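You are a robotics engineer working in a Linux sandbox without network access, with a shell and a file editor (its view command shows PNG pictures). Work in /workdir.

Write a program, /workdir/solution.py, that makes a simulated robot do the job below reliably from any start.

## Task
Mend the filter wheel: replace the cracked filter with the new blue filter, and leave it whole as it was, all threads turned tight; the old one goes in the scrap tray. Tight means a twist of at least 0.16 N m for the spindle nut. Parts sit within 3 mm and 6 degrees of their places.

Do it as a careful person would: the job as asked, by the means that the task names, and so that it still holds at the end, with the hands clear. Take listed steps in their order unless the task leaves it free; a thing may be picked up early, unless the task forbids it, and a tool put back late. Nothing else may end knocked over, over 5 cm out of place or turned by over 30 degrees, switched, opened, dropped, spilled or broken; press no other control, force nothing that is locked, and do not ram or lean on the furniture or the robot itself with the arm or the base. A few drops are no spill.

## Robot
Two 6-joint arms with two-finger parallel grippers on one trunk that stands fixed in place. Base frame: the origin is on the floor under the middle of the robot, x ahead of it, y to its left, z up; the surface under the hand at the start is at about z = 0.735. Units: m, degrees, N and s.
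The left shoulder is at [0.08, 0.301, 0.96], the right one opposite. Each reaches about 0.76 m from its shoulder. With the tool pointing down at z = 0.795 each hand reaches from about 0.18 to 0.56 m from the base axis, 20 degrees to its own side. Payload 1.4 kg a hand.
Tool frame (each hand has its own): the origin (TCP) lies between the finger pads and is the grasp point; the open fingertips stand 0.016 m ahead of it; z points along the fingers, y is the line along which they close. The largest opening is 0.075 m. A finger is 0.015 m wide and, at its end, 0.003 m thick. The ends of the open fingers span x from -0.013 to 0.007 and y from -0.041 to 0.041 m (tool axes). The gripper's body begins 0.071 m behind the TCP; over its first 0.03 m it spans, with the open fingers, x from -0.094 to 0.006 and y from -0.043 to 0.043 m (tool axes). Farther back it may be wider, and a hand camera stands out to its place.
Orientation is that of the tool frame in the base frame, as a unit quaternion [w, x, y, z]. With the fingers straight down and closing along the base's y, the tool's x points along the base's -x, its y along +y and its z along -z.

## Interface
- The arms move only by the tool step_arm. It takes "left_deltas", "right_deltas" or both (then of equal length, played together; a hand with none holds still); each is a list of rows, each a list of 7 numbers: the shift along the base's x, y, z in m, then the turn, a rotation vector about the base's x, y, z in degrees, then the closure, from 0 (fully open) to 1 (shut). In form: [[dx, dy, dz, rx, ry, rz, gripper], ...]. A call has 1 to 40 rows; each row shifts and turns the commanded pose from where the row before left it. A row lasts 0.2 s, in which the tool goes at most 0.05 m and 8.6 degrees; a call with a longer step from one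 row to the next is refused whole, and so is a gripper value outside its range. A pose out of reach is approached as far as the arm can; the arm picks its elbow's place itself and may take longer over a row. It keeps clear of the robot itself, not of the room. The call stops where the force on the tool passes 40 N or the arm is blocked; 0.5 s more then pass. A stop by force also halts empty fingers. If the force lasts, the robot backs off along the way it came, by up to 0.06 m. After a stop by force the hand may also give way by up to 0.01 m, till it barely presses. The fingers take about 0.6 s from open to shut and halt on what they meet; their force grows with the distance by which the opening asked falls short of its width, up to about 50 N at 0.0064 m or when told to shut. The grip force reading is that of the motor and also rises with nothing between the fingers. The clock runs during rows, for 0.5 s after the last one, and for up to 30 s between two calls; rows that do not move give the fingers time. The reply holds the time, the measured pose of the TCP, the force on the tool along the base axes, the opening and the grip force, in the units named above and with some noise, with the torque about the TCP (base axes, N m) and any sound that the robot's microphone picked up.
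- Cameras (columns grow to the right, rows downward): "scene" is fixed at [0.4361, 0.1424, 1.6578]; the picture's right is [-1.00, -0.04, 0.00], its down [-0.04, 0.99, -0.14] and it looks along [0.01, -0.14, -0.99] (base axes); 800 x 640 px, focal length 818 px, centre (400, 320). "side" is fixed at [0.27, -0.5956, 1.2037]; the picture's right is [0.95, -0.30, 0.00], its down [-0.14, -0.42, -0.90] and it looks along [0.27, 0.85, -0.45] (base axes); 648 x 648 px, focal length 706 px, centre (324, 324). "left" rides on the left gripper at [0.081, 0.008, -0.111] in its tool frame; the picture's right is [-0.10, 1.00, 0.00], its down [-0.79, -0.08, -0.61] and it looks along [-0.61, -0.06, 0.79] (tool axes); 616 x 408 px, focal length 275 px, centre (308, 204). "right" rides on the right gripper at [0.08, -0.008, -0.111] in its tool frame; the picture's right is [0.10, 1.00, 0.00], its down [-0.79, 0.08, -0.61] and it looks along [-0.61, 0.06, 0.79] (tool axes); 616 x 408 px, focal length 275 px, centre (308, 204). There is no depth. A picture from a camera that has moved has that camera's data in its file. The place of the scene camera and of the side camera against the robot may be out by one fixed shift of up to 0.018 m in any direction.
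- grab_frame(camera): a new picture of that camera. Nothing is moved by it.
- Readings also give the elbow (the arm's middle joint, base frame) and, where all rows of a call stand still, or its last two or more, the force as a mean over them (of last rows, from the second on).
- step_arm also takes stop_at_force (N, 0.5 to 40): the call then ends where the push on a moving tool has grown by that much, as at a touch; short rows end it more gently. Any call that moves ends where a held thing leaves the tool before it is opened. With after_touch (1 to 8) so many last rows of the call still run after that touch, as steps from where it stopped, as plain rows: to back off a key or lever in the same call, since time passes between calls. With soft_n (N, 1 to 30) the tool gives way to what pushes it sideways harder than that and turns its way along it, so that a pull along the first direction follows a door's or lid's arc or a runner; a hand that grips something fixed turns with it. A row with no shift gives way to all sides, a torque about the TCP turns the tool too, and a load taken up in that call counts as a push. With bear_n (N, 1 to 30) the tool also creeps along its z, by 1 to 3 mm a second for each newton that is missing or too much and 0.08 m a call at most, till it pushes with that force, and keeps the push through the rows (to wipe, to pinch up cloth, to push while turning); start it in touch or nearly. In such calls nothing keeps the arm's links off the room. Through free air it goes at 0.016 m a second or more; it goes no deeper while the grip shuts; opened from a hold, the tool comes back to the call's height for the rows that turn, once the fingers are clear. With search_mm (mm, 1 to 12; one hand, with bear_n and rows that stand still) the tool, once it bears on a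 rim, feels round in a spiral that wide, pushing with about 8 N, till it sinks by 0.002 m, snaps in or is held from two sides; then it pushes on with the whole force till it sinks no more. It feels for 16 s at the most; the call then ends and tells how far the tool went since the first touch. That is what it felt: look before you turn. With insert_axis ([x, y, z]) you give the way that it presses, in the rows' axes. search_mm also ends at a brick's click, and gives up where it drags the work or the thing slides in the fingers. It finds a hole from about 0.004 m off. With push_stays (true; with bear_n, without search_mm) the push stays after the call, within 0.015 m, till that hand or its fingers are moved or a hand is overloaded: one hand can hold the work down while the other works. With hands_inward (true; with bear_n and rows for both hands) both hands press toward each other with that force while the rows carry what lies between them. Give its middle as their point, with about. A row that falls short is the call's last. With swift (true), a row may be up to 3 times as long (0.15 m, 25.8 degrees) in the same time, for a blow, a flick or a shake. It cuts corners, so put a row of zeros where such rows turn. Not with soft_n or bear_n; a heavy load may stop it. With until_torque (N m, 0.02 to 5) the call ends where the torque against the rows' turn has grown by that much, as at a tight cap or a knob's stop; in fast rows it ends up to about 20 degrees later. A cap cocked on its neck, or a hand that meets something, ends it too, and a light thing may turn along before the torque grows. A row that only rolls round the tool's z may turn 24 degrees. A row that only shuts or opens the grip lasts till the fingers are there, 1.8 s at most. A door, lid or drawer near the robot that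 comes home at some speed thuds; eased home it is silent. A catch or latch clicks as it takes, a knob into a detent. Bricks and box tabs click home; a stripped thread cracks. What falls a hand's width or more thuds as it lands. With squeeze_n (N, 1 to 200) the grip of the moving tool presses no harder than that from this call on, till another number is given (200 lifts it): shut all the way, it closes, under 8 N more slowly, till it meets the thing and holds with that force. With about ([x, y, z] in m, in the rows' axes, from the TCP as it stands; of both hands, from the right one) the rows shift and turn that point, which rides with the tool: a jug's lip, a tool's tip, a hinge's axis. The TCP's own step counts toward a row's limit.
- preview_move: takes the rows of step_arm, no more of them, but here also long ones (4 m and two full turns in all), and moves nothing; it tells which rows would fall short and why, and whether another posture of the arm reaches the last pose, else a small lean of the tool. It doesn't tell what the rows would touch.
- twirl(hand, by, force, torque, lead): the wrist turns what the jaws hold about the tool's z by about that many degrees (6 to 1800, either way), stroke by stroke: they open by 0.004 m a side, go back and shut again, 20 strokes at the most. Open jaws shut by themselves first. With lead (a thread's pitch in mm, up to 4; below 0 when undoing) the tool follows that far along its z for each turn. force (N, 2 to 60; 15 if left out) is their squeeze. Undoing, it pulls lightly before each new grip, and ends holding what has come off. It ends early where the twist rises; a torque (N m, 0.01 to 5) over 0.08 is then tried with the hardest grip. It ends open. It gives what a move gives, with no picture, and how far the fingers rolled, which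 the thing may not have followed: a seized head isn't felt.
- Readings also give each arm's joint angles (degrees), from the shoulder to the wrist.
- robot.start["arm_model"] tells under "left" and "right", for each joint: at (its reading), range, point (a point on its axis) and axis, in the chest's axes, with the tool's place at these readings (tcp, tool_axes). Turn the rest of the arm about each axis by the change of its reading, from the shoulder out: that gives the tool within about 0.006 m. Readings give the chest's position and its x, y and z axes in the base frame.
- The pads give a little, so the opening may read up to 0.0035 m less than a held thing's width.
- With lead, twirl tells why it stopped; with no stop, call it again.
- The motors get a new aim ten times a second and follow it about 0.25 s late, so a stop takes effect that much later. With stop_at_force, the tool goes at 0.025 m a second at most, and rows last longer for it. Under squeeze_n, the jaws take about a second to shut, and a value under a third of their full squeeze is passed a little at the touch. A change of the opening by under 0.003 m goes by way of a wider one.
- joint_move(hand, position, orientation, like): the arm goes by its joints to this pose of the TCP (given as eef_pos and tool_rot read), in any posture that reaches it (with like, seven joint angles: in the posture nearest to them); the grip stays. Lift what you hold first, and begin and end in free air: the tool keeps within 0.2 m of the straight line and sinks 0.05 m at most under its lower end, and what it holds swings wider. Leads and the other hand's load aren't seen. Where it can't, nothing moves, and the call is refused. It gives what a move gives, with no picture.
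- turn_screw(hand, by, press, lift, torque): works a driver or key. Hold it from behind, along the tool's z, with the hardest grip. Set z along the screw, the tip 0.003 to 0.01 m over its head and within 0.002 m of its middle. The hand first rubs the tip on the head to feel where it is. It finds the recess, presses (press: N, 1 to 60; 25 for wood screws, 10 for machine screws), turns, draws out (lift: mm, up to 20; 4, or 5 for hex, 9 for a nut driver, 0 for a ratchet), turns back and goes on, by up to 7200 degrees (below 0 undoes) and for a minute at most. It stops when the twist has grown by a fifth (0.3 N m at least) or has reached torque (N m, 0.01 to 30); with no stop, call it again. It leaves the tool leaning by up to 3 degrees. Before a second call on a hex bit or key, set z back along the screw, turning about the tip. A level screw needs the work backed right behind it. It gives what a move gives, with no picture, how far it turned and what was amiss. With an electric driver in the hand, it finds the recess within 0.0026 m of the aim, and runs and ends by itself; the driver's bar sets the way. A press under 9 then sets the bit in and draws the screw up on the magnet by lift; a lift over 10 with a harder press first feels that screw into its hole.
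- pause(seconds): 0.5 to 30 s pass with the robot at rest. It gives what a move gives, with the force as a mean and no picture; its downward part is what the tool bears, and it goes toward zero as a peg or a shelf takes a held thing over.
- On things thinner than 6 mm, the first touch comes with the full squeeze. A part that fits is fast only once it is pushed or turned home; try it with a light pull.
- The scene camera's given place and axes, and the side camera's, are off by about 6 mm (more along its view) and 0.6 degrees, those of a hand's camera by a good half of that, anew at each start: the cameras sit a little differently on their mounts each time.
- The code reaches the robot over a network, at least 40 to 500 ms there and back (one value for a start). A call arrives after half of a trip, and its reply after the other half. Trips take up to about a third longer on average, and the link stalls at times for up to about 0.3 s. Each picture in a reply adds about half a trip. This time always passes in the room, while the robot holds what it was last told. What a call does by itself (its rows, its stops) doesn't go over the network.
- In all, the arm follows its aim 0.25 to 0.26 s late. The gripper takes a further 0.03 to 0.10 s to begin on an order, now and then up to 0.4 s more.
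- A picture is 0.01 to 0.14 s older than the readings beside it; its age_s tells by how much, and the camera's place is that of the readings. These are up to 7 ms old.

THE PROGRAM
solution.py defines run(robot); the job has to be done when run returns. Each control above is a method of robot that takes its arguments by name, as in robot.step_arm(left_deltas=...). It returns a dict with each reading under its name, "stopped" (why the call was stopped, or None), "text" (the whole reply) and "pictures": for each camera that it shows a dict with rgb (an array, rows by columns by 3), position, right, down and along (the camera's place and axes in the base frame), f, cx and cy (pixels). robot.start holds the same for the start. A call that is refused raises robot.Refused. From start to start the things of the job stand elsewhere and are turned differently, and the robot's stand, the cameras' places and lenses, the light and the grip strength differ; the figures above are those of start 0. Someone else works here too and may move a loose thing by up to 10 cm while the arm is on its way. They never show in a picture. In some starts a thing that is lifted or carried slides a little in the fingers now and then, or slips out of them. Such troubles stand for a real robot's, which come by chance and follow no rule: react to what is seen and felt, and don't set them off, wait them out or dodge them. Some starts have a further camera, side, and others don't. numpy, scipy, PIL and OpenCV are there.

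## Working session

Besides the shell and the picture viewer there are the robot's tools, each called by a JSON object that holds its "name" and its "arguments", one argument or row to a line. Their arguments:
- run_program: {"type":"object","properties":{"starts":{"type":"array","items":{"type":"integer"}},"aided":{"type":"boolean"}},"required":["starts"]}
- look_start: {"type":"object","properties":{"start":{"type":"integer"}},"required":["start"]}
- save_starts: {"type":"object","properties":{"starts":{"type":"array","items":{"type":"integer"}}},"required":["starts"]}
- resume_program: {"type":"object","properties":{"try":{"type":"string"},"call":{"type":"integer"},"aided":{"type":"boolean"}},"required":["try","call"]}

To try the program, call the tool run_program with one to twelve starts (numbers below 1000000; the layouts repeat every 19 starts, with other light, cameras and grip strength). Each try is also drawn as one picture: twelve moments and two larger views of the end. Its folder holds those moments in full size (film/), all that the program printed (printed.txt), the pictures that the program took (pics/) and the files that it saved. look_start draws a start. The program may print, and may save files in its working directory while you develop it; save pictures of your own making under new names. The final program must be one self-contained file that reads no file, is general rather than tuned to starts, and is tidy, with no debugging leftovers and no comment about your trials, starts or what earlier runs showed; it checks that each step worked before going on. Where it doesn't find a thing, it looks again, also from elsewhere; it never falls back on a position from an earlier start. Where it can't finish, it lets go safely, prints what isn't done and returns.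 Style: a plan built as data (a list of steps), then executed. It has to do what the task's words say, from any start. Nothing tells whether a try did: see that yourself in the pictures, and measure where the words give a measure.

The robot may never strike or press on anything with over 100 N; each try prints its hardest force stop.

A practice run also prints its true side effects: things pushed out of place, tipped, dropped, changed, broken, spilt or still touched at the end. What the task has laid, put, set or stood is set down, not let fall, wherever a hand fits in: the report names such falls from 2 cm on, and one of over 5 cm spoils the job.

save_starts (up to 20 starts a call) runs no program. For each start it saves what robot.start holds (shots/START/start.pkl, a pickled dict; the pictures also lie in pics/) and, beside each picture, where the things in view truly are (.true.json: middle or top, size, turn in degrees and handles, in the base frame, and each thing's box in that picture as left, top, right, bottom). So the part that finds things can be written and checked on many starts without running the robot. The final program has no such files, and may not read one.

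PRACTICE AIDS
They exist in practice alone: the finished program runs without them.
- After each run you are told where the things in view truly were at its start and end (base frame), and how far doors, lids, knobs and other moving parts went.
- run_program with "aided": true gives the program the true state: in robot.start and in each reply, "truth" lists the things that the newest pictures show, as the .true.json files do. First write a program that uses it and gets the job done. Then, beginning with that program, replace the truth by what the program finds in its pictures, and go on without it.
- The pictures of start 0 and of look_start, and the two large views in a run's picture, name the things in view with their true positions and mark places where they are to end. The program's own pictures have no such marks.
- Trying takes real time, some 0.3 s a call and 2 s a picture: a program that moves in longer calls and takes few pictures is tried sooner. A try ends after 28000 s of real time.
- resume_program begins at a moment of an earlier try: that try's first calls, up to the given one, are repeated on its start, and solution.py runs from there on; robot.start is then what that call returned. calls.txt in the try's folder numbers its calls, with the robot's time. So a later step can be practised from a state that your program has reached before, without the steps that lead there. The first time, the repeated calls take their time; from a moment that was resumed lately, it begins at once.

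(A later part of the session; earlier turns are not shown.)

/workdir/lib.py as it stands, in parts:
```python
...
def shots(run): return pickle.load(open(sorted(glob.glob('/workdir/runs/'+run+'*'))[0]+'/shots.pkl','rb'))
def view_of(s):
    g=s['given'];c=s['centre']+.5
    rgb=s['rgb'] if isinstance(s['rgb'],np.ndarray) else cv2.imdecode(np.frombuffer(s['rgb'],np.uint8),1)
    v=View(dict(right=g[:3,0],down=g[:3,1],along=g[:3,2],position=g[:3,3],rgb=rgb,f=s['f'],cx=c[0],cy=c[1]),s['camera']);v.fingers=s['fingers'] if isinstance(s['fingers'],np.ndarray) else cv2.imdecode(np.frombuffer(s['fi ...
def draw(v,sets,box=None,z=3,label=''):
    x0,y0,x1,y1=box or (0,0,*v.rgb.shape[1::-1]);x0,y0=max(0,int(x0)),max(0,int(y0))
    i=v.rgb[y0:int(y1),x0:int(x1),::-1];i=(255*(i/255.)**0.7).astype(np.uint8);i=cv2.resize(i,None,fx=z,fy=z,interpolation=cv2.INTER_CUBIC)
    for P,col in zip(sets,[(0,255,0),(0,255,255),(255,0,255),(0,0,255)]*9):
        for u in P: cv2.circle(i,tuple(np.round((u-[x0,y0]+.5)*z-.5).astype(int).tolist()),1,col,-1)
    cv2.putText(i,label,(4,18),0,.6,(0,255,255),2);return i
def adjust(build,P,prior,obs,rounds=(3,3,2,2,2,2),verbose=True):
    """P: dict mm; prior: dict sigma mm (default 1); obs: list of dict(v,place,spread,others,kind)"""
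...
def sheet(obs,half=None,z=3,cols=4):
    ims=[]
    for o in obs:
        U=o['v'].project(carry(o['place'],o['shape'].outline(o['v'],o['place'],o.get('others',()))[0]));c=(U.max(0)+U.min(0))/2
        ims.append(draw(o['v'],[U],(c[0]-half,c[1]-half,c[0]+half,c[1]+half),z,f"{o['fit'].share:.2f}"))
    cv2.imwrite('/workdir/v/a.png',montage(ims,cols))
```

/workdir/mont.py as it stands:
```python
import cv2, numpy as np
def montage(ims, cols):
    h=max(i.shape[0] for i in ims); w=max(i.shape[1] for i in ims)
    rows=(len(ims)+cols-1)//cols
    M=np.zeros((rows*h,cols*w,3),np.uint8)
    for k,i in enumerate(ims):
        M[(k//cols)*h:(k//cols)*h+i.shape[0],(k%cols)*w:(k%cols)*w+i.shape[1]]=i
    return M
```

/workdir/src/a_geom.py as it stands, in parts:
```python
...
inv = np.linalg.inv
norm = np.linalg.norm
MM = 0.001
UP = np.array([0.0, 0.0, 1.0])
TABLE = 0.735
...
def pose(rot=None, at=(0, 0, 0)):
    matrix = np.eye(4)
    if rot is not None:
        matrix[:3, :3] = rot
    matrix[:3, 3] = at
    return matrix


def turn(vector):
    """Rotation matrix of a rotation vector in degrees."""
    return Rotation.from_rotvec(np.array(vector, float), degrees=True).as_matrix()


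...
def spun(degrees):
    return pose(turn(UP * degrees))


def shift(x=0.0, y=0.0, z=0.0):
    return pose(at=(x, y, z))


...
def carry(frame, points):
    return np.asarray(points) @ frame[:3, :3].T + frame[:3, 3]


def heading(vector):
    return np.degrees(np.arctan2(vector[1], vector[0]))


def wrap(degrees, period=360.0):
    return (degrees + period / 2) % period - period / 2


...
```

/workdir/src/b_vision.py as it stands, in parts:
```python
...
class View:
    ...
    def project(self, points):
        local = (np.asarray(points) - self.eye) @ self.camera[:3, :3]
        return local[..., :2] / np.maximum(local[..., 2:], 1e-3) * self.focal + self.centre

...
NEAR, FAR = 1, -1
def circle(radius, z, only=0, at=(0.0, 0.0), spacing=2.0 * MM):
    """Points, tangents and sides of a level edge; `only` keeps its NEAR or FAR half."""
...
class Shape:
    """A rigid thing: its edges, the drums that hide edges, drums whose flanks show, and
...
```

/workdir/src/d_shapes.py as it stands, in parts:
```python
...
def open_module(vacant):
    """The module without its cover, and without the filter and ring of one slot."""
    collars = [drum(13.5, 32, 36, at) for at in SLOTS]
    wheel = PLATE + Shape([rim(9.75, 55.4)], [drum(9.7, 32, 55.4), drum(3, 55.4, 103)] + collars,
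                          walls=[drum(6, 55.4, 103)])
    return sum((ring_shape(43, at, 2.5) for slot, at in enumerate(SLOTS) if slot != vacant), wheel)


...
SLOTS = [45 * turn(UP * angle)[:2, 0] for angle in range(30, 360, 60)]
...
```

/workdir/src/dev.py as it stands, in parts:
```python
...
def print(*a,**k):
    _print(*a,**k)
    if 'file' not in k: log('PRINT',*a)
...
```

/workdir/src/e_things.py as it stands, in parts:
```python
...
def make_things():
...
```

View /workdir/v/a.png

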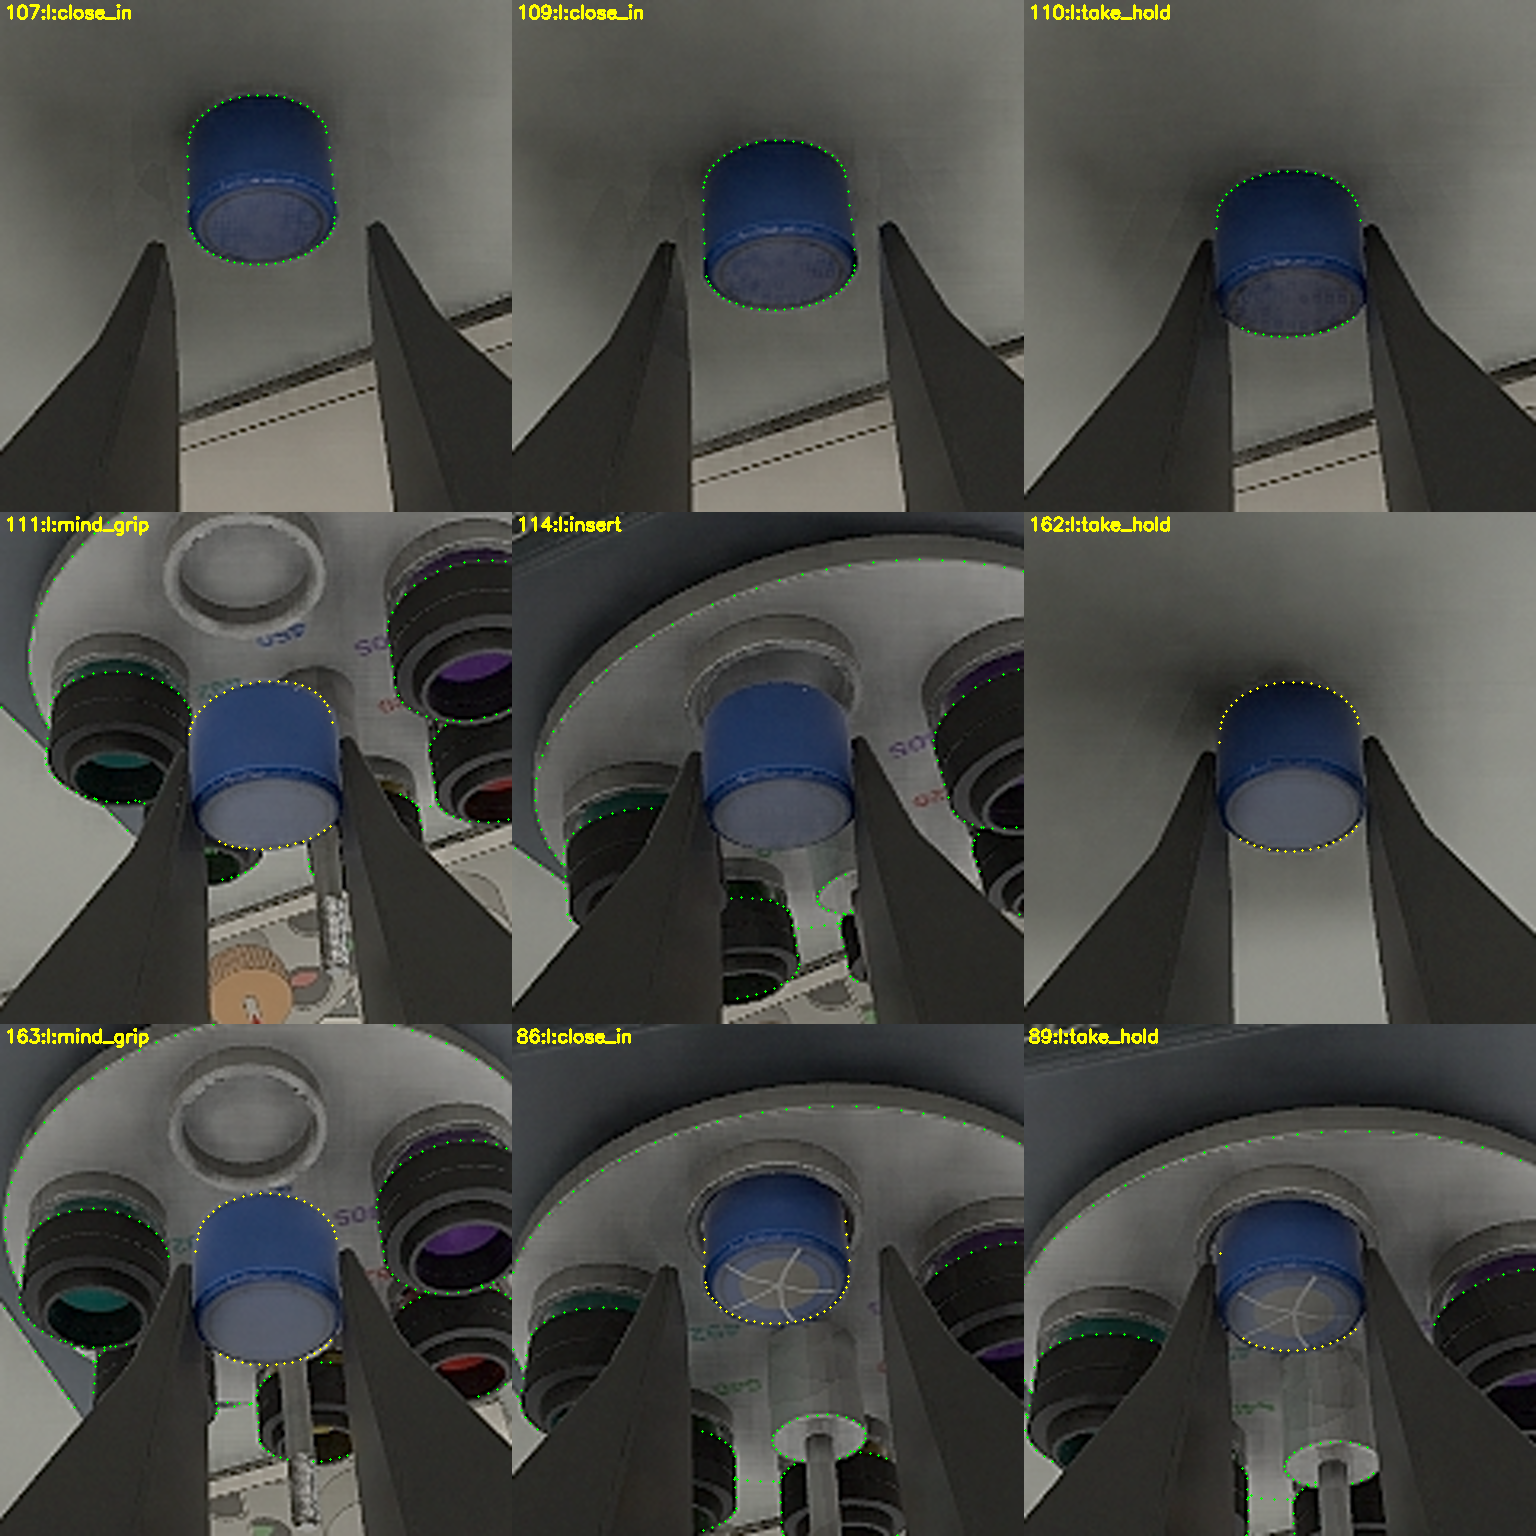

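```bash
cd /workdir && grep "belief-truth" runs/019_start0/log.txt | awk '{$1="";print}' | uniq -c | cut -c1-90 | awk 'NR%3==0' | head -50; sed -n 604,680p runs/019_start0/log.txt | sed -E 's/ +/ /g; s/\[ /[/g; s/ \]/]/g; s/([0-9]\.[0-9])[0-9]([] ])/\1\2/g' | cut -c1-140
```

```text
      1  wheel cover [ 1.43 -1.17 -0.09] tilt0/0.3
      2  blue filter [ -48.57 -176.21 43.81] tilt0/0.2
      1  blue filter [ 3.58 -0.91 -1.81] tilt7/0.4
      1  blue filter [ 3.93 -0.69 -1.67] tilt6/0.2
      1  blue filter [ 4.04 -1.56 -2.08] tilt5/0.1
      1  blue filter [ 3.64 -1.18 -2.5 ] tilt7/0.2
      1  blue filter [ 3.2 -1.07 -1.21] tilt2/0.2
      1  blue filter [ 2.99 -1. -1.39] tilt2/0.1
      1  blue filter [ 1.97 -0.12 0.18] tilt1/0.2
      1  blue filter [ 3.23 -0.87 -0.45] tilt3/0.4
      1  blue filter [ 3.43 -1.47 -0.96] tilt3/0.2
      1  blue filter [ 3.77 -0.78 -0.91] tilt2/0.4
      1  blue filter [ 2.31 0.22 -0.38] tilt3/0.1
      1  blue filter [ 1.48 -0.33 -0.21] tilt3/0.1
      1  blue filter [ 4.42 -1.42 -1.17] tilt3/0.4
      1  blue filter [ 3.75 -1.93 -0.82] tilt3/0.3
      1  blue filter [ 3.92 -1. -0.11] tilt4/0.4
      1  blue filter [ 3.4 -0.83 -1.98] tilt1/0.3
      1  blue filter [ 4.44 -0.99 -3.57] tilt8/0.8
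      1  blue filter [ 3.98 -1.09 -3.14] tilt8/0.3
      1  baffle ring [0.61 0.03 0.56] tilt0/0.0
      1  baffle ring [0.23 0.49 0.35] tilt0/0.3
      1  baffle ring [0.18 0.37 0.86] tilt0/0.0
      1  wheel cover [-1.82 -2.09 3.92] tilt0/0.2
      1  wheel cover [-2.94 -2.32 4.54] tilt1/0.2
      1  wheel cover [-2.46 -1.72 5.37] tilt1/0.2
      1  wheel cover [-1.52 -1.56 4.89] tilt1/0.3
      1  wheel cover [-1.34 -1.35 4.44] tilt1/0.4
      1  wheel cover [-3.08 -2.85 4.98] tilt1/0.5
 choose new filter [0.5 0.0]->[0.4 0.2]: ('left', np.int64(-20), 25) 1.1s
 396 t544 r travel n18 cmd[-262.7 -286.1 180.9] got[-263.3 -277.7 186.9] at[-218.8 -616.1 244.2] y0 l0 F[1.4 -0.8 -0.8] Mz-0.0 w33.9
 397 t545 l jaws n1 cmd[0. 0. 0.] got[-0.1 0.3 0.1] at[-217.5 223.5 247.2] y-0 l0 F[-0.1 -0.1 -0.1] Mz-0.0 w34.1
 398 t550 l travel n21 cmd[309.7 -373.6 -166.6] got[307.6 -380.4 -163.6] at[90.1 -156.9 83.5] y-20 l25 F[0.7 -0.6 0.5] Mz0.0 w34.1
 399 look#104 left close_in
 new filter share0.9 n57 tries1 d[1.6 -2.0 -1.3] turn[0.1 0.1 0.]
 400 t552 l close_in n4 cmd[1.7 -1.6 -28.9] got[0.7 -0.5 -31.3] at[90.8 -157.5 52.2] y-20 l25 F[-5.5 3.6 1.] Mz0.0 w34.1
 401 look#105 left close_in
 new filter share1.0 n61 tries1 d[0.2 -0.1 -0.9] turn[0.0 0.0 0.]
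 402 t553 l close_in n2 cmd[1.2 -1.1 -10.6] got[0.5 -1.4 -12.4] at[91.4 -158.9 39.7] y-20 l25 F[8.1 -3.4 -1.1] Mz-0.0 w34.1
 403 look#106 left close_in
 new filter share0.9 n60 tries1 d[0.7 -1.7 1.3] turn[-0.1 -0.2 -0.]
 404 t554 l close_in n3 cmd[1.3 -1.4 -7.7] got[2.0 -1. -5.4] at[93.4 -159.9 34.3] y-20 l25 F[-0.3 0.3 0.8] Mz-0.0 w34.1
 405 look#107 left close_in
 new filter share0.9 n59 tries1 d[-0.9 0.7 -0.9] turn[-0.0 0.1 0.]
 406 t556 l close_in n3 cmd[-1.6 0.2 -10.3] got[-1.4 0.3 -11.4] at[92.0 -159.6 22.8] y-20 l25 F[1.3 -0.9 -0.3] Mz0.0 w34.1
 407 look#108 left close_in
 new filter share0.9 n60 tries1 d[0.1 -0.2 0.1] turn[-0.1 0.0 -0.]
 408 t557 l close_in n1 cmd[-0.0 -0.2 1.3] got[0.6 -0.8 1.8] at[92.7 -160.4 24.7] y-20 l25 F[-8.1 3.7 1.] Mz0.0 w34.1
 409 look#109 left close_in
 new filter share0.9 n56 tries1 d[-0.4 0.0 -0.4] turn[-0.1 0.1 -0.]
 410 t558 l close_in n1 cmd[-1.1 0.5 -1.] got[-1.8 2.2 -2.7] at[90.8 -158.2 21.9] y-20 l25 F[10.3 -5.6 -2.2] Mz0.0 w34.1
 411 t560 l jaws n1 cmd[0. 0. 0.] got[-0.2 -1.2 -0.2] at[90.6 -159.4 21.6] y-20 l25 F[3.9 -2.9 0.1] Mz-0.0 w23.8
 412 look#110 left take_hold
 fit take_hold share1.0 n42 d[1.1 -0.6 0.4] turn[-0.2 -0.5 0.]
 413 t562 l pick n5 cmd[-0.0 0.0 20.0] got[0.1 -0.1 18.9] at[90.8 -159.5 40.6] y-20 l25 F[1.2 0.4 -1.1] Mz0.0 w23.8
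 414 t564 l travel n5 cmd[-0.3 0.1 79.9] got[0.4 -0.6 75.6] at[91.2 -160.1 116.2] y-20 l26 F[-0.8 1.2 0.8] Mz-0.0 w23.8 | left hand out of r
 415 t566 l travel n9 cmd[-141.1 162.9 2.9] got[-141.2 166.7 1.3] at[-50.0 6.5 117.6] y-20 l23 F[4.3 -0.8 -0.4] Mz0.0 w23.8
 416 t567 l travel n2 cmd[1.1 -1.5 -22.4] got[0.7 -1.1 -20.8] at[-49.3 5.4 96.8] y-20 l24 F[-1.9 0. 0.7] Mz0.0 w23.8
 417 look#111 left mind_grip
 module share0.8 n274 tries1 d[-1.0 -1.9 -0.6] turn[0.0 0.1 -0.2]
 belief-truth blue filter [3.5 -1.6 -2.0] tilt0/0.2
 fit mind_grip share0.8 n33 d[-0.3 -0.5 0.0] turn[-6.1 1.6 -0.0]
 418 t569 l insert n5 cmd[-0.6 -3.9 -21.2] got[-1.6 -4.6 -21.4] at[-50.1 2.6 75.8] y-21 l25 F[-2.1 1.9 1.4] Mz-0.0 w23.8
 419 look#112 left insert
 module share0.7 n258 tries4 d[-0.0 0.7 -0.0] turn[0.3 -0.0 0.1]
 belief-truth blue filter [3.2 -0.5 -2.3] tilt6/0.2
 420 t571 l insert n2 cmd[0.8 0.5 -6.6] got[0.7 -0.7 -6.1] at[-49.3 1.7 69.7] y-21 l24 F[-2.2 0.9 -0.3] Mz-0.0 w23.8
 421 look#113 left insert
 module share0.7 n253 tries4 d[0.5 -0.5 0.3] turn[-0.2 -0.2 -0.1]
 belief-truth blue filter [3.5 -0.9 -1.8] tilt7/0.4
 422 t572 l insert n1 cmd[0.4 1.0 -4.2] got[1.9 1.3 -4.3] at[-47.6 3.2 65.1] y-20 l25 F[-2.8 -1. 1.2] Mz0.0 w23.8
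 423 look#114 left insert
 module share0.7 n235 tries4 d[0.6 2.1 0.0] turn[-0.0 0.0 0.3]
 belief-truth blue filter [3.9 -0.5 -2.2] tilt6/0.0
 424 t574 l insert n1 cmd[-0.8 1.6 -1.8] got[-2.0 1.4 -2.2] at[-50.3 2.8 62.8] y-20 l25 F[-0.2 -0.3 0.2] Mz-0.0 w23.8
 425 look#115 left insert
 module share0.7 n234 tries4 d[-0.3 -0.0 0.2] turn[0.1 0.0 0.0]
 belief-truth blue filter [4.1 -0.8 -1.7] tilt6/0.0
 426 t575 l insert n1 cmd[1. -0.0 0.7] got[1.7 0.3 0.8] at[-48.3 3.3 63.3] y-20 l25 F[-1.7 -0.4 -0.6] Mz0.0 w23.8
 427 look#116 left insert
 module share0.7 n248 tries4 d[0.0 -0.0 -0.2] turn[-0.1 -0.0 -0.0]
 belief-truth blue filter [3.9 -0.6 -1.6] tilt6/0.2
 428 t576 l insert n1 cmd[-0.7 -0.1 -0.3] got[-1.0 0.6 -1.0] at[-49.4 3.8 62.5] y-20 l25 F[-5. 0.7 0.] Mz-0.0 w23.8
 429 look#117 left insert
 module share0.7 n232 tries4 d[-0.4 0.2 -0.2] turn[0.2 -0.0 -0.0]
 belief-truth blue filter [4.2 -0.1 -2.4] tilt6/0.1
 430 t578 l feel n1 cmd[-0.0 0. -1.8] got[0.1 -1.0 -1.1] at[-48.9 2.7 61.7] y-20 l25 F[0.1 0.2 0.6] Mz0.0 w23.8
 431 t579 l feel n1 cmd[-0.0 0. -1.8] got[0.4 0.4 -1.9] at[-48.5 3.1 59.7] y-20 l25 F[-1.2 0.2 -0.1] Mz0.0 w23.8
 432 t580 l feel n1 cmd[-0.0 0. -1.8] got[1.1 -1.5 -1.2] at[-47.3 1.6 58.5] y-20 l25 F[-0.4 0.4 1.6] Mz0.0 w23.8
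 433 t580 l feel n1 cmd[-0.0 0. -1.8] got[0.7 0.8 -0.7] at[-46.6 2.4 57.7] y-20 l25 F[-0.2 0.3 2.8] Mz-0.0 w23.8
 434 t581 l feel n1 cmd[-0.0 0. -1.8] got[0.4 0.2 -0.2] at[-46.1 2.6 57.4] y-20 l25 F[1.7 -0.1 6.5] Mz0.0 w23.8
 435 t582 l feel n1 cmd[0.0 -0.0 3.2] got[-0.0 -0.4 0.6] at[-46.1 2.2 58.0] y-20 l25 F[1.3 -0.6 -1.4] Mz0.0 w23.8
 436 t584 l insert n6 cmd[0.1 -0.0 27.3] got[-3.0 0.4 24.9] at[-49.2 2.7 82.9] y-20 l25 F[-0.3 -0.1 -1.] Mz-0.0 w23.8
 437 look#118 left mind_grip
 module share0.7 n255 tries4 d[0.2 -1.6 0.4] turn[-0.0 -0.0 -0.0]
 belief-truth blue filter [3.7 -0.6 -1.7] tilt7/0.2
 fit mind_grip share0.7 n32 d[1.3 0.4 -0.2] turn[6.6 -5.8 0.0]
 438 t586 l insert n2 cmd[1.0 0.9 -5.0] got[2.2 1.5 -3.9] at[-47.2 5.7 78.6] y-20 l21 F[-1.5 1.4 -0.8] Mz0.0 w23.8
 439 look#119 left insert
 module share0.8 n270 tries1 d[-0.1 -0.1 -0.1] turn[-0.0 -0.0 -0.1]
 belief-truth blue filter [4.0 -1.5 -2.0] tilt5/0.1
 440 t587 l insert n2 cmd[-1. -0.2 -8.9] got[-1.3 -0.1 -8.8] at[-48.4 5.5 69.9] y-20 l21 F[-0.3 0.3 0.8] Mz-0.0 w23.8
 441 look#120 left insert
 module share0.7 n259 tries4 d[-0.0 -0.5 -0.0] turn[-0.1 -0.0 -0.0]
 belief-truth blue filter [3.7 -1.3 -2.8] tilt5/0.2
 442 t589 l insert n1 cmd[0.3 -0.5 -4.1] got[0.6 -0. -4.8] at[-47.8 5.9 65.1] y-20 l21 F[3.6 -1.6 -0.5] Mz0.0 w23.8
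```

```bash
cd /workdir && cat >> lib.py <<'EOF'
def true_module(S):
    """precise true module pose from the rounded centres of things on it"""
    T=[s['truth'] for s in S if sum(t['name']=='baffle ring' for t in s['truth'])>=5][0];M=[t for t in T if t['name']=='filter module'][0]
    P=np.array([t['centre'][:2] for t in T if t['name']=='baffle ring']);best=None
    for yaw in np.arange(-.5,.51,.05)+M['yaw']:
        Q=np.array(SLOTS)*MM@turn(UP*yaw)[:2,:2].T
        for dx in np.arange(-.5,.51,.05)*MM:
            for dy in np.arange(-.5,.51,.05)*MM:
                c=np.array(M['centre'][:2])+(dx,dy);D=P[:,None]-(Q+c);e=D[np.arange(len(P)),norm(D,axis=2).argmin(1)]
                if abs(e).max()<=.5001*MM: best=(best or [])+[(yaw,*c)]
    y,a,b=np.mean(best,0);return pose(turn(UP*y),(a,b,TABLE))
def true_place(s,name,TM,height):
    mod,near=s['places']['module'][0],s['places'][name][0]
    if abs(wrap(heading(mod[:3,0])-heading(TM[:3,0])))>90: TM=TM@spun(180)
    W=mod@inv(TM);T=[t for t in s['truth'] if name.split()[-1] in t['name'] and t['name']!='filter module']
    if not T: return None,None
    t=min(T,key=lambda t:norm(carry(W,t['centre'])-near[:3,3]))
    return pose(turn(UP*heading(near[:3,0])),carry(W,t['centre'])-UP*height*MM/2),t
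EOF
cat > f1.py <<'EOF'
from lib import *
S=shots('019');TM=true_module(S);print(TM[:3,3]*1e3,heading(TM[:3,0]))
T=make_things()
for i,s in enumerate(S):
    if not s['sure'] or s['tag'][0]=='s': continue
    o=''
    for n in list(T)[2:]:
        if n not in s['places']: continue
        pl,base,lost=s['places'][n];v=None
        if norm(pl[:3,3]-s['tool'][:3,3])>.09: continue
        p,t=true_place(s,n,TM,T[n].height)
        if p is not None and norm(p[:3,3]-pl[:3,3])<.01 and (base!='module' or norm(pl[:3,3]-s['tool'][:3,3])<.035 or 'filter' in n): o+=f" {n[:3]}/{str(base)[:1]}{np.round((pl-p)[:3,3]*1e3,1).tolist()}t{t['tilt']}"
    if o and not 14<i<52 and i<210: print(i,s['tag'][2:6],o.replace(', ',' '))
EOF
python3 f1.py | cut -c1-120 | awk 'NR<45 || NR%2==0'
```

```text
[490. 202. 735.] -93.82293814432981
11 clos  spi/m[-0.0 -0.0 0.7]t0
12 clos  bel/m[-0.0 -0.0 0.0]t0 spi/m[-0.0 -0.0 0.5]t0
13 clos  bel/m[-0.0 -0.0 0.0]t0 spi/m[-0.0 -0.0 0.6]t0
14 stro  bel/m[-0.0 -0.0 0.0]t0 spi/m[-0.0 -0.0 -0.3]t0
52 stro  spi/m[-0.0 -0.0 -0.1]t0
53 stro  spi/m[-0.0 -0.0 -0.0]t0
54 stro  spi/m[-0.0 -0.0 0.4]t0
55 mind  spi/l[0.9 -0.2 -0.6]t0
60 clos  bel/m[-0.0 -0.0 -0.3]t0
61 clos  bel/m[-0.0 -0.0 -0.3]t0
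62 take  bel/m[-0.0 -0.0 -0.4]t0
63 mind  bel/l[-0.9 1.2 1.0]t1
64 set_  bel/N[0.5 0.6 0.0]t0
68 clos  whe/m[-0.0 -0.0 0.1]t0
69 clos  whe/m[-0.0 -0.0 0.1]t0
70 clos  whe/m[-0.0 -0.0 -0.0]t0
71 take  whe/m[-0.0 -0.0 0.0]t0
77 clos  baf/m[0.1 -0.0 0.7]t0
78 clos  baf/m[0.1 -0.0 0.5]t0
79 clos  baf/m[0.1 -0.0 0.6]t0
80 take  baf/m[-0.9 1.0 -0.4]t0
111 mind  new/l[3.5 -1.8 -2.0]t0
112 inse  new/l[3.2 -0.7 -2.4]t6
113 inse  new/l[3.5 -1.0 -1.8]t7
114 inse  new/l[4.0 -0.7 -2.2]t6
115 inse  new/l[4.1 -1.0 -1.8]t6
116 inse  new/l[3.9 -0.8 -1.7]t6
117 inse  new/l[4.2 -0.3 -2.5]t6
118 mind  new/l[3.8 -0.8 -1.8]t7
119 inse  new/l[4.0 -1.7 -2.1]t5
120 inse  new/l[3.7 -1.4 -2.9]t5
121 inse  new/l[3.9 -2.2 -2.2]t5
122 mind  new/l[3.6 -1.4 -2.5]t7
123 inse  new/l[3.4 -1.5 -0.3]t2
124 inse  new/l[3.1 -1.3 -0.7]t2
125 inse  new/l[3.2 -1.2 -1.2]t2
126 inse  new/l[3.3 -0.8 -0.8]t2
127 inse  new/l[3.3 -0.8 -0.9]t2
128 inse  new/l[3.0 -1.2 -1.4]t2
129 mind  new/l[3.1 -0.8 -0.9]t2
130 inse  new/l[1.4 -0.6 -0.3]t1
131 inse  new/l[2.0 -0.2 0.2]t1
132 inse  new/l[1.7 -0.7 0.1]t1
134 inse  new/l[3.2 -1.0 -0.4]t3
136 inse  new/l[3.4 -1.6 -1.0]t3
138 inse  new/l[3.5 -1.2 -0.8]t3
140 mind  new/l[3.8 -1.0 -0.9]t2
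142 inse  new/l[2.7 -0.2 0.2]t3
144 inse  new/l[1.5 0.1 -0.3]t3
146 inse  new/l[1.5 -0.5 -0.2]t3
148 inse  new/l[3.5 -1.8 -1.1]t3
150 inse  new/l[4.3 -1.8 -1.3]t2
152 inse  new/l[3.7 -2.1 -0.8]t3
154 inse  new/l[3.9 -1.3 -1.5]t2
163 mind  new/l[3.3 0.0 -2.2]t2
165 inse  new/l[3.4 -1.0 -2.0]t1
167 mind  new/l[2.9 -0.3 -2.2]t6
169 inse  new/l[3.9 -0.8 -3.7]t8
171 inse  new/l[4.0 -1.3 -3.1]t8
173 inse  new/l[4.1 -1.0 -3.9]t8
175 clos  baf/N[-0.8 1.1 1.9]t0
185 clos  baf/N[0.6 1.4 0.4]t0
192 inse  new/m[0.1 -0.0 -1.8]t0 baf/l[0.1 0.3 0.6]t0
194 inse  new/m[0.1 -0.0 -1.8]t0 baf/l[0.2 0.4 0.3]t0
196 inse  new/m[0.1 -0.0 -1.8]t0 baf/l[-0.2 -0.2 0.5]t0
198 fit  new/m[1.1 -0.0 -1.8]t0
```

```bash
cd /workdir && cat > f2.py <<'EOF'
from lib import *
S=shots('019');TM=true_module(S);T=make_things()
def build(p,kind):
    return Shape([circle(p['rb'],0,NEAR,spacing=1.5*MM),circle(p['rt'],17.2*MM,FAR,spacing=1.5*MM),circle(p['rg'],p['zg'],0,spacing=1.5*MM)],[(0,0,12.*MM,0,17*MM)],[(0,0,p['rf'],1*MM,14*MM)])
obs=[]
for i in (85,86,87,88,174):
    s=S[i];pl=s['places']['module'][0]@shift(*np.r_[SLOTS[s['slot']],32]*MM)
    obs.append(dict(v=view_of(s),place=pl,spread=(.1,.1,.1,.2*MM,.2*MM,.1*MM),others=[(open_module(s['slot']),s['places']['module'][0])]))
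for i in (111,130,131,132,165,166,124,127):
    s=S[i];p,t=true_place(s,'new filter',TM,18)
    obs.append(dict(v=view_of(s),place=p,spread=(t['tilt']+.3,t['tilt']+.3,.1,.35*MM,.35*MM,.3*MM)))
P=adjust(build,dict(rb=12.,rt=11.8,rg=10.5,zg=17.8,rf=12.3),dict(rb=.5,rt=.5,rg=.5,zg=.3,rf=.3),obs)
for o in obs: print((o['place']-o['guess'])[:3,3]*1e3,end='')
sheet(obs[1:],36,5,4)
EOF
python3 f2.py
```

```text
rb=11.80(0.04) rt=12.06(0.04) rg=10.91(0.02) zg=18.04(0.04) rf=12.20(0.05)
shares [0.68 0.74 0.71 0.69 0.44 0.86 0.86 0.79 0.86 0.83 0.79 0.76 0.66]
[ 0.12 -0.32  0.06][ 0.18 -0.21  0.07][ 0.25 -0.05  0.08][0.24 0.   0.07][-0.13 -0.32 -0.03][ 0.25 -0.01  0.19][ 0.05 -0.09  0.29][0.78 0.17 0.6 ][0.76 0.1  0.5 ][ 0.28 -0.02  0.46][-0.27 -0.05  0.25][ 0.58 -0.16  0.67][0.56 0.05 0.62]
```

View /workdir/v/a.png

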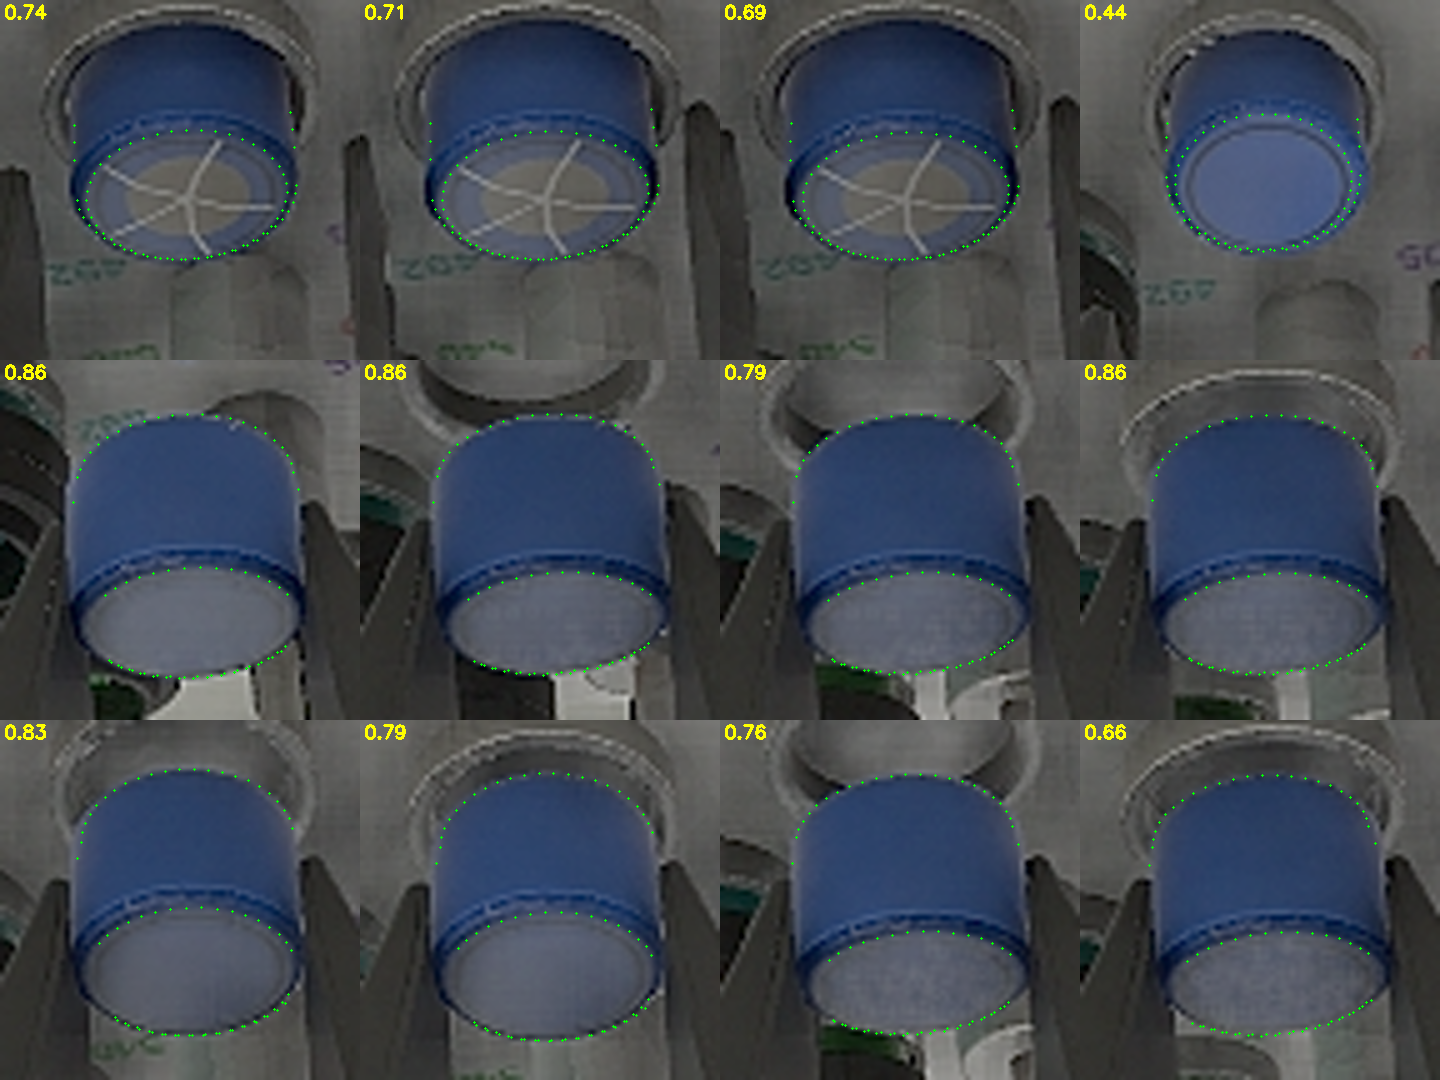

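```bash
cd /workdir && cat > f3.py <<'EOF'
from lib import *
S=shots('019');T=make_things();ims=[]
for i,n,h in ((13,'spindle nut',36),(55,'spindle nut',36),(56,'spindle nut',36),(54,'spindle nut',36),(61,'belt pulley',54),(63,'belt pulley',54),(64,'belt pulley',54),(57,'belt pulley',54),(175,'baffle ring',43),(189,'baffle ring',43),(191,'baffle ring',43),(79,'baffle ring',43)):
    s=S[i];v=view_of(s);pl=s['places'][n][0];c=v.project(carry(pl,(0,0,.008)));U=s['marks'][-1]
    ims.append(cv2.resize(draw(v,[U],(c[0]-h,c[1]-h,c[0]+h,c[1]+h),180/h,str(i)),(360,360)))
cv2.imwrite('v/a.png',montage(ims,4))
EOF
python3 f3.py
```

```text
(no output)
```

View /workdir/v/a.png

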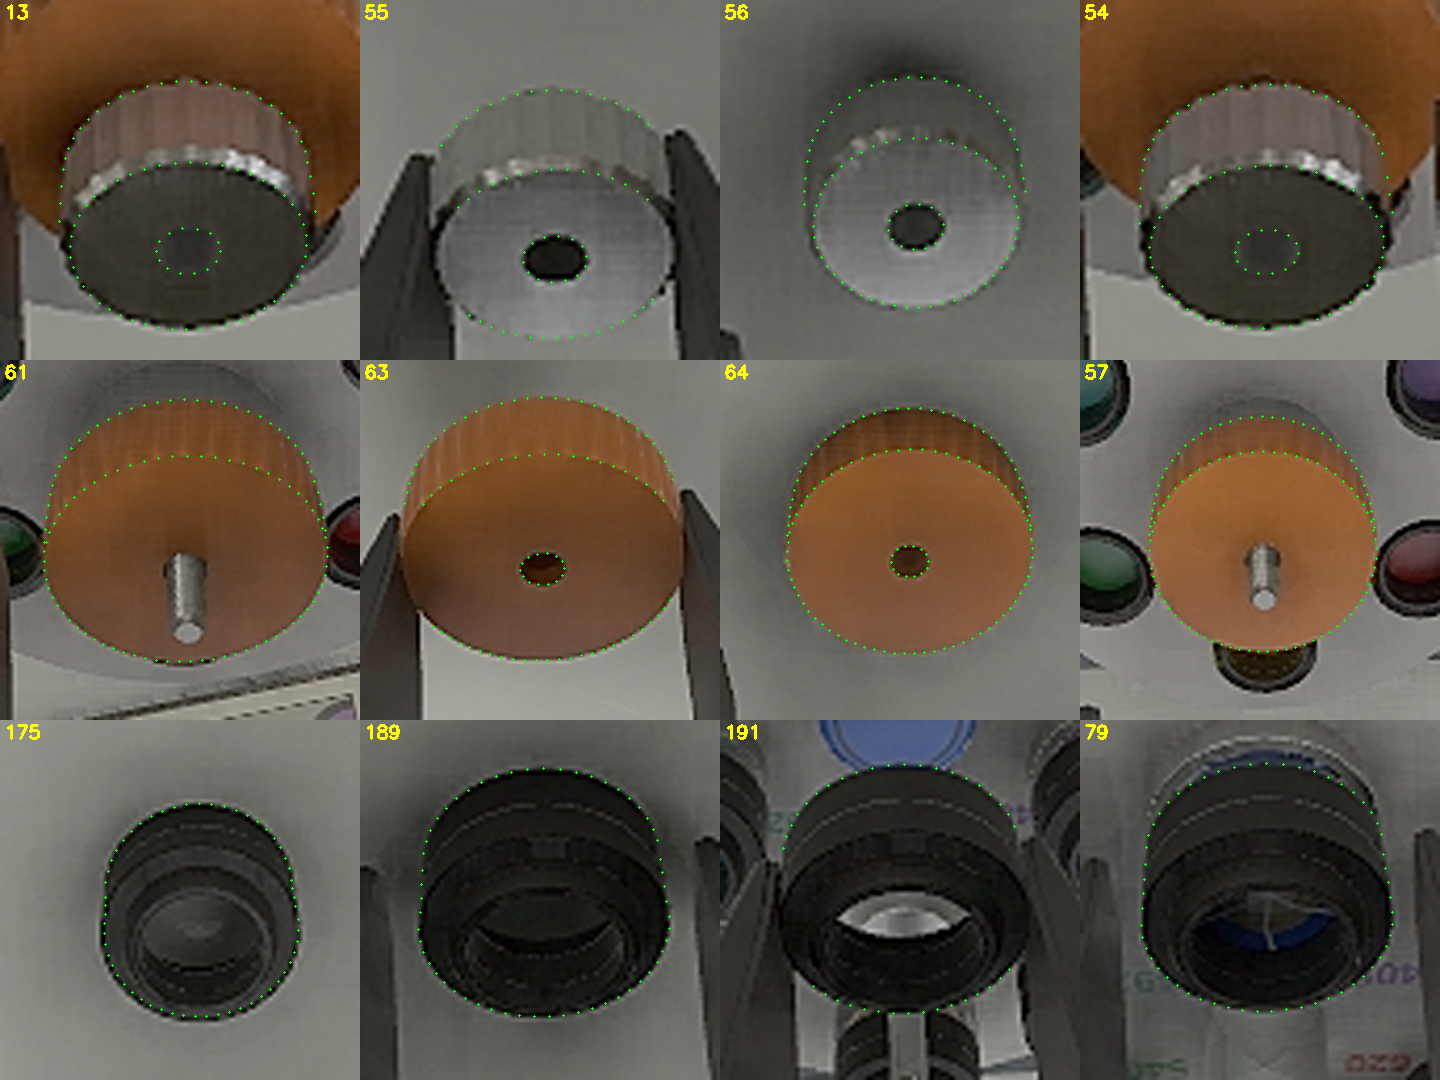

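```bash
cd /workdir && cat > f4.py <<'EOF'
from lib import *
S=shots('019');TM=true_module(S);T=make_things()
def ob(i,name,slack=.35,tilt=.5):
    s=S[i];p,t=true_place(s,name,TM,T[name].height)
    return dict(v=view_of(s),place=p,spread=(tilt,tilt,.1,slack*MM,slack*MM,slack*MM))
def build(p,kind):
    return Shape([circle(p['rb'],0,NEAR),circle(p['rs'],p['zs'],FAR),circle(p['rn'],17*MM,FAR)],[(0,0,15.8*MM,0,12.6*MM),(0,0,12.8*MM,12.6*MM,17*MM)],[(0,0,p['rf'],1*MM,12*MM)])
obs=[ob(i,'baffle ring') for i in (77,78,79,191,192,193,194,195)]+[ob(i,'baffle ring',3) for i in (175,185,187,189)]
P=adjust(build,dict(rb=15.9,rs=15.9,zs=12.6,rn=12.7,rf=16),dict(rb=.3,rs=.3,zs=.4,rn=.4,rf=.3),obs)
for o in obs: print((o['place']-o['guess'])[:3,3]*1e3,end='')
sheet([obs[k] for k in (2,3,8,11)],45,4,4);a=cv2.imread('v/a.png');print()
def build(p,kind):
    return Shape([circle(p['rt'],p['zt'],spacing=1.5*MM),circle(p['rb'],p['zb'],NEAR,spacing=1.5*MM),circle(p['rh'],p['zt'])],[(0,0,12.1*MM,7*MM,18*MM)],[(0,0,p['rf'],8*MM,16*MM)])
obs=[ob(i,'spindle nut') for i in (11,12,13,16,20,24,28,32,36,40,44,48,52,54,55,56)]
P=adjust(build,dict(rt=12.1,zt=18,rb=13.15,zb=7,rh=3.3,rf=13.3),dict(rt=.3,zt=.3,rb=.3,zb=.4,rh=.2,rf=.3),obs)
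for o in obs: print((o['place']-o['guess'])[:3,3]*1e3,end='')
print()
def build(p,kind):
    return Shape([circle(p['rt'],p['zt']),circle(p['rb'],.3*MM,NEAR),circle(p['rh'],p['zt'])],[(0,0,22.2*MM,.3*MM,14*MM)],[(0,0,p['rf'],1*MM,13*MM)])
obs=[ob(i,'belt pulley') for i in (57,58,59,60,61,63,64)]
P=adjust(build,dict(rt=22.25,zt=14,rb=22.25,rh=3.45,rf=22.5),dict(rt=.3,zt=.3,rb=.3,rh=.2,rf=.3),obs)
for o in obs: print((o['place']-o['guess'])[:3,3]*1e3,end='')
cv2.imwrite('v/a.png',a)
EOF
python3 f4.py
```

```text
rb=15.60(0.04) rs=15.75(0.05) zs=13.04(0.09) rn=12.39(0.05) rf=15.74(0.04)
shares [0.83 0.79 0.75 0.74 0.76 0.67 0.76 0.76 0.41 0.82 0.92 0.81]
[0.18 0.02 0.11][ 0.19 -0.03  0.1 ][ 0.11 -0.01  0.13][ 0.51 -0.14  0.26][0.37 0.23 0.07][0.28 0.28 0.21][ 0.31  0.33 -0.09][ 0.33  0.36 -0.08][ 1.52 -0.12  2.08][-0.25  0.3   1.43][-0.36  0.96  0.86][-0.24  1.96  1.05]
rt=12.08(0.02) zt=18.48(0.11) rb=13.06(0.03) zb=7.49(0.13) rh=3.39(0.03) rf=13.19(0.03)
shares [0.83 0.83 0.86 0.84 0.84 0.8  0.81 0.79 0.8  0.78 0.83 0.77 0.85 0.79 0.89 0.93]
[-0.02 -0.12  0.12][ 0.01 -0.12  0.13][-0.01 -0.08  0.22][-0.02  0.06  0.02][ 0.02 -0.07  0.17][-0.    0.08  0.  ][ 0.04 -0.07  0.17][0.03 0.08 0.03][ 0.02 -0.11  0.14][ 0.    0.03 -0.03][-0.02  0.19 -0.21][ 0.04 -0.04  0.23][ 0.01  0.17 -0.24][0.   0.08 0.01][0.49 0.51 0.31][ 1.14 -0.23  0.21]
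rt=22.20(0.03) zt=13.97(0.09) rb=22.24(0.05) rh=3.53(0.03) rf=22.61(0.04)
shares [0.85 0.84 0.81 0.76 0.69 0.97 0.98]
[ 0.17  0.04 -0.28][ 0.23  0.01 -0.29][ 0.2   0.01 -0.23][ 0.19  0.02 -0.21][ 0.27  0.   -0.3 ][-0.61  1.17  0.63][-0.1   1.86  0.78]
```

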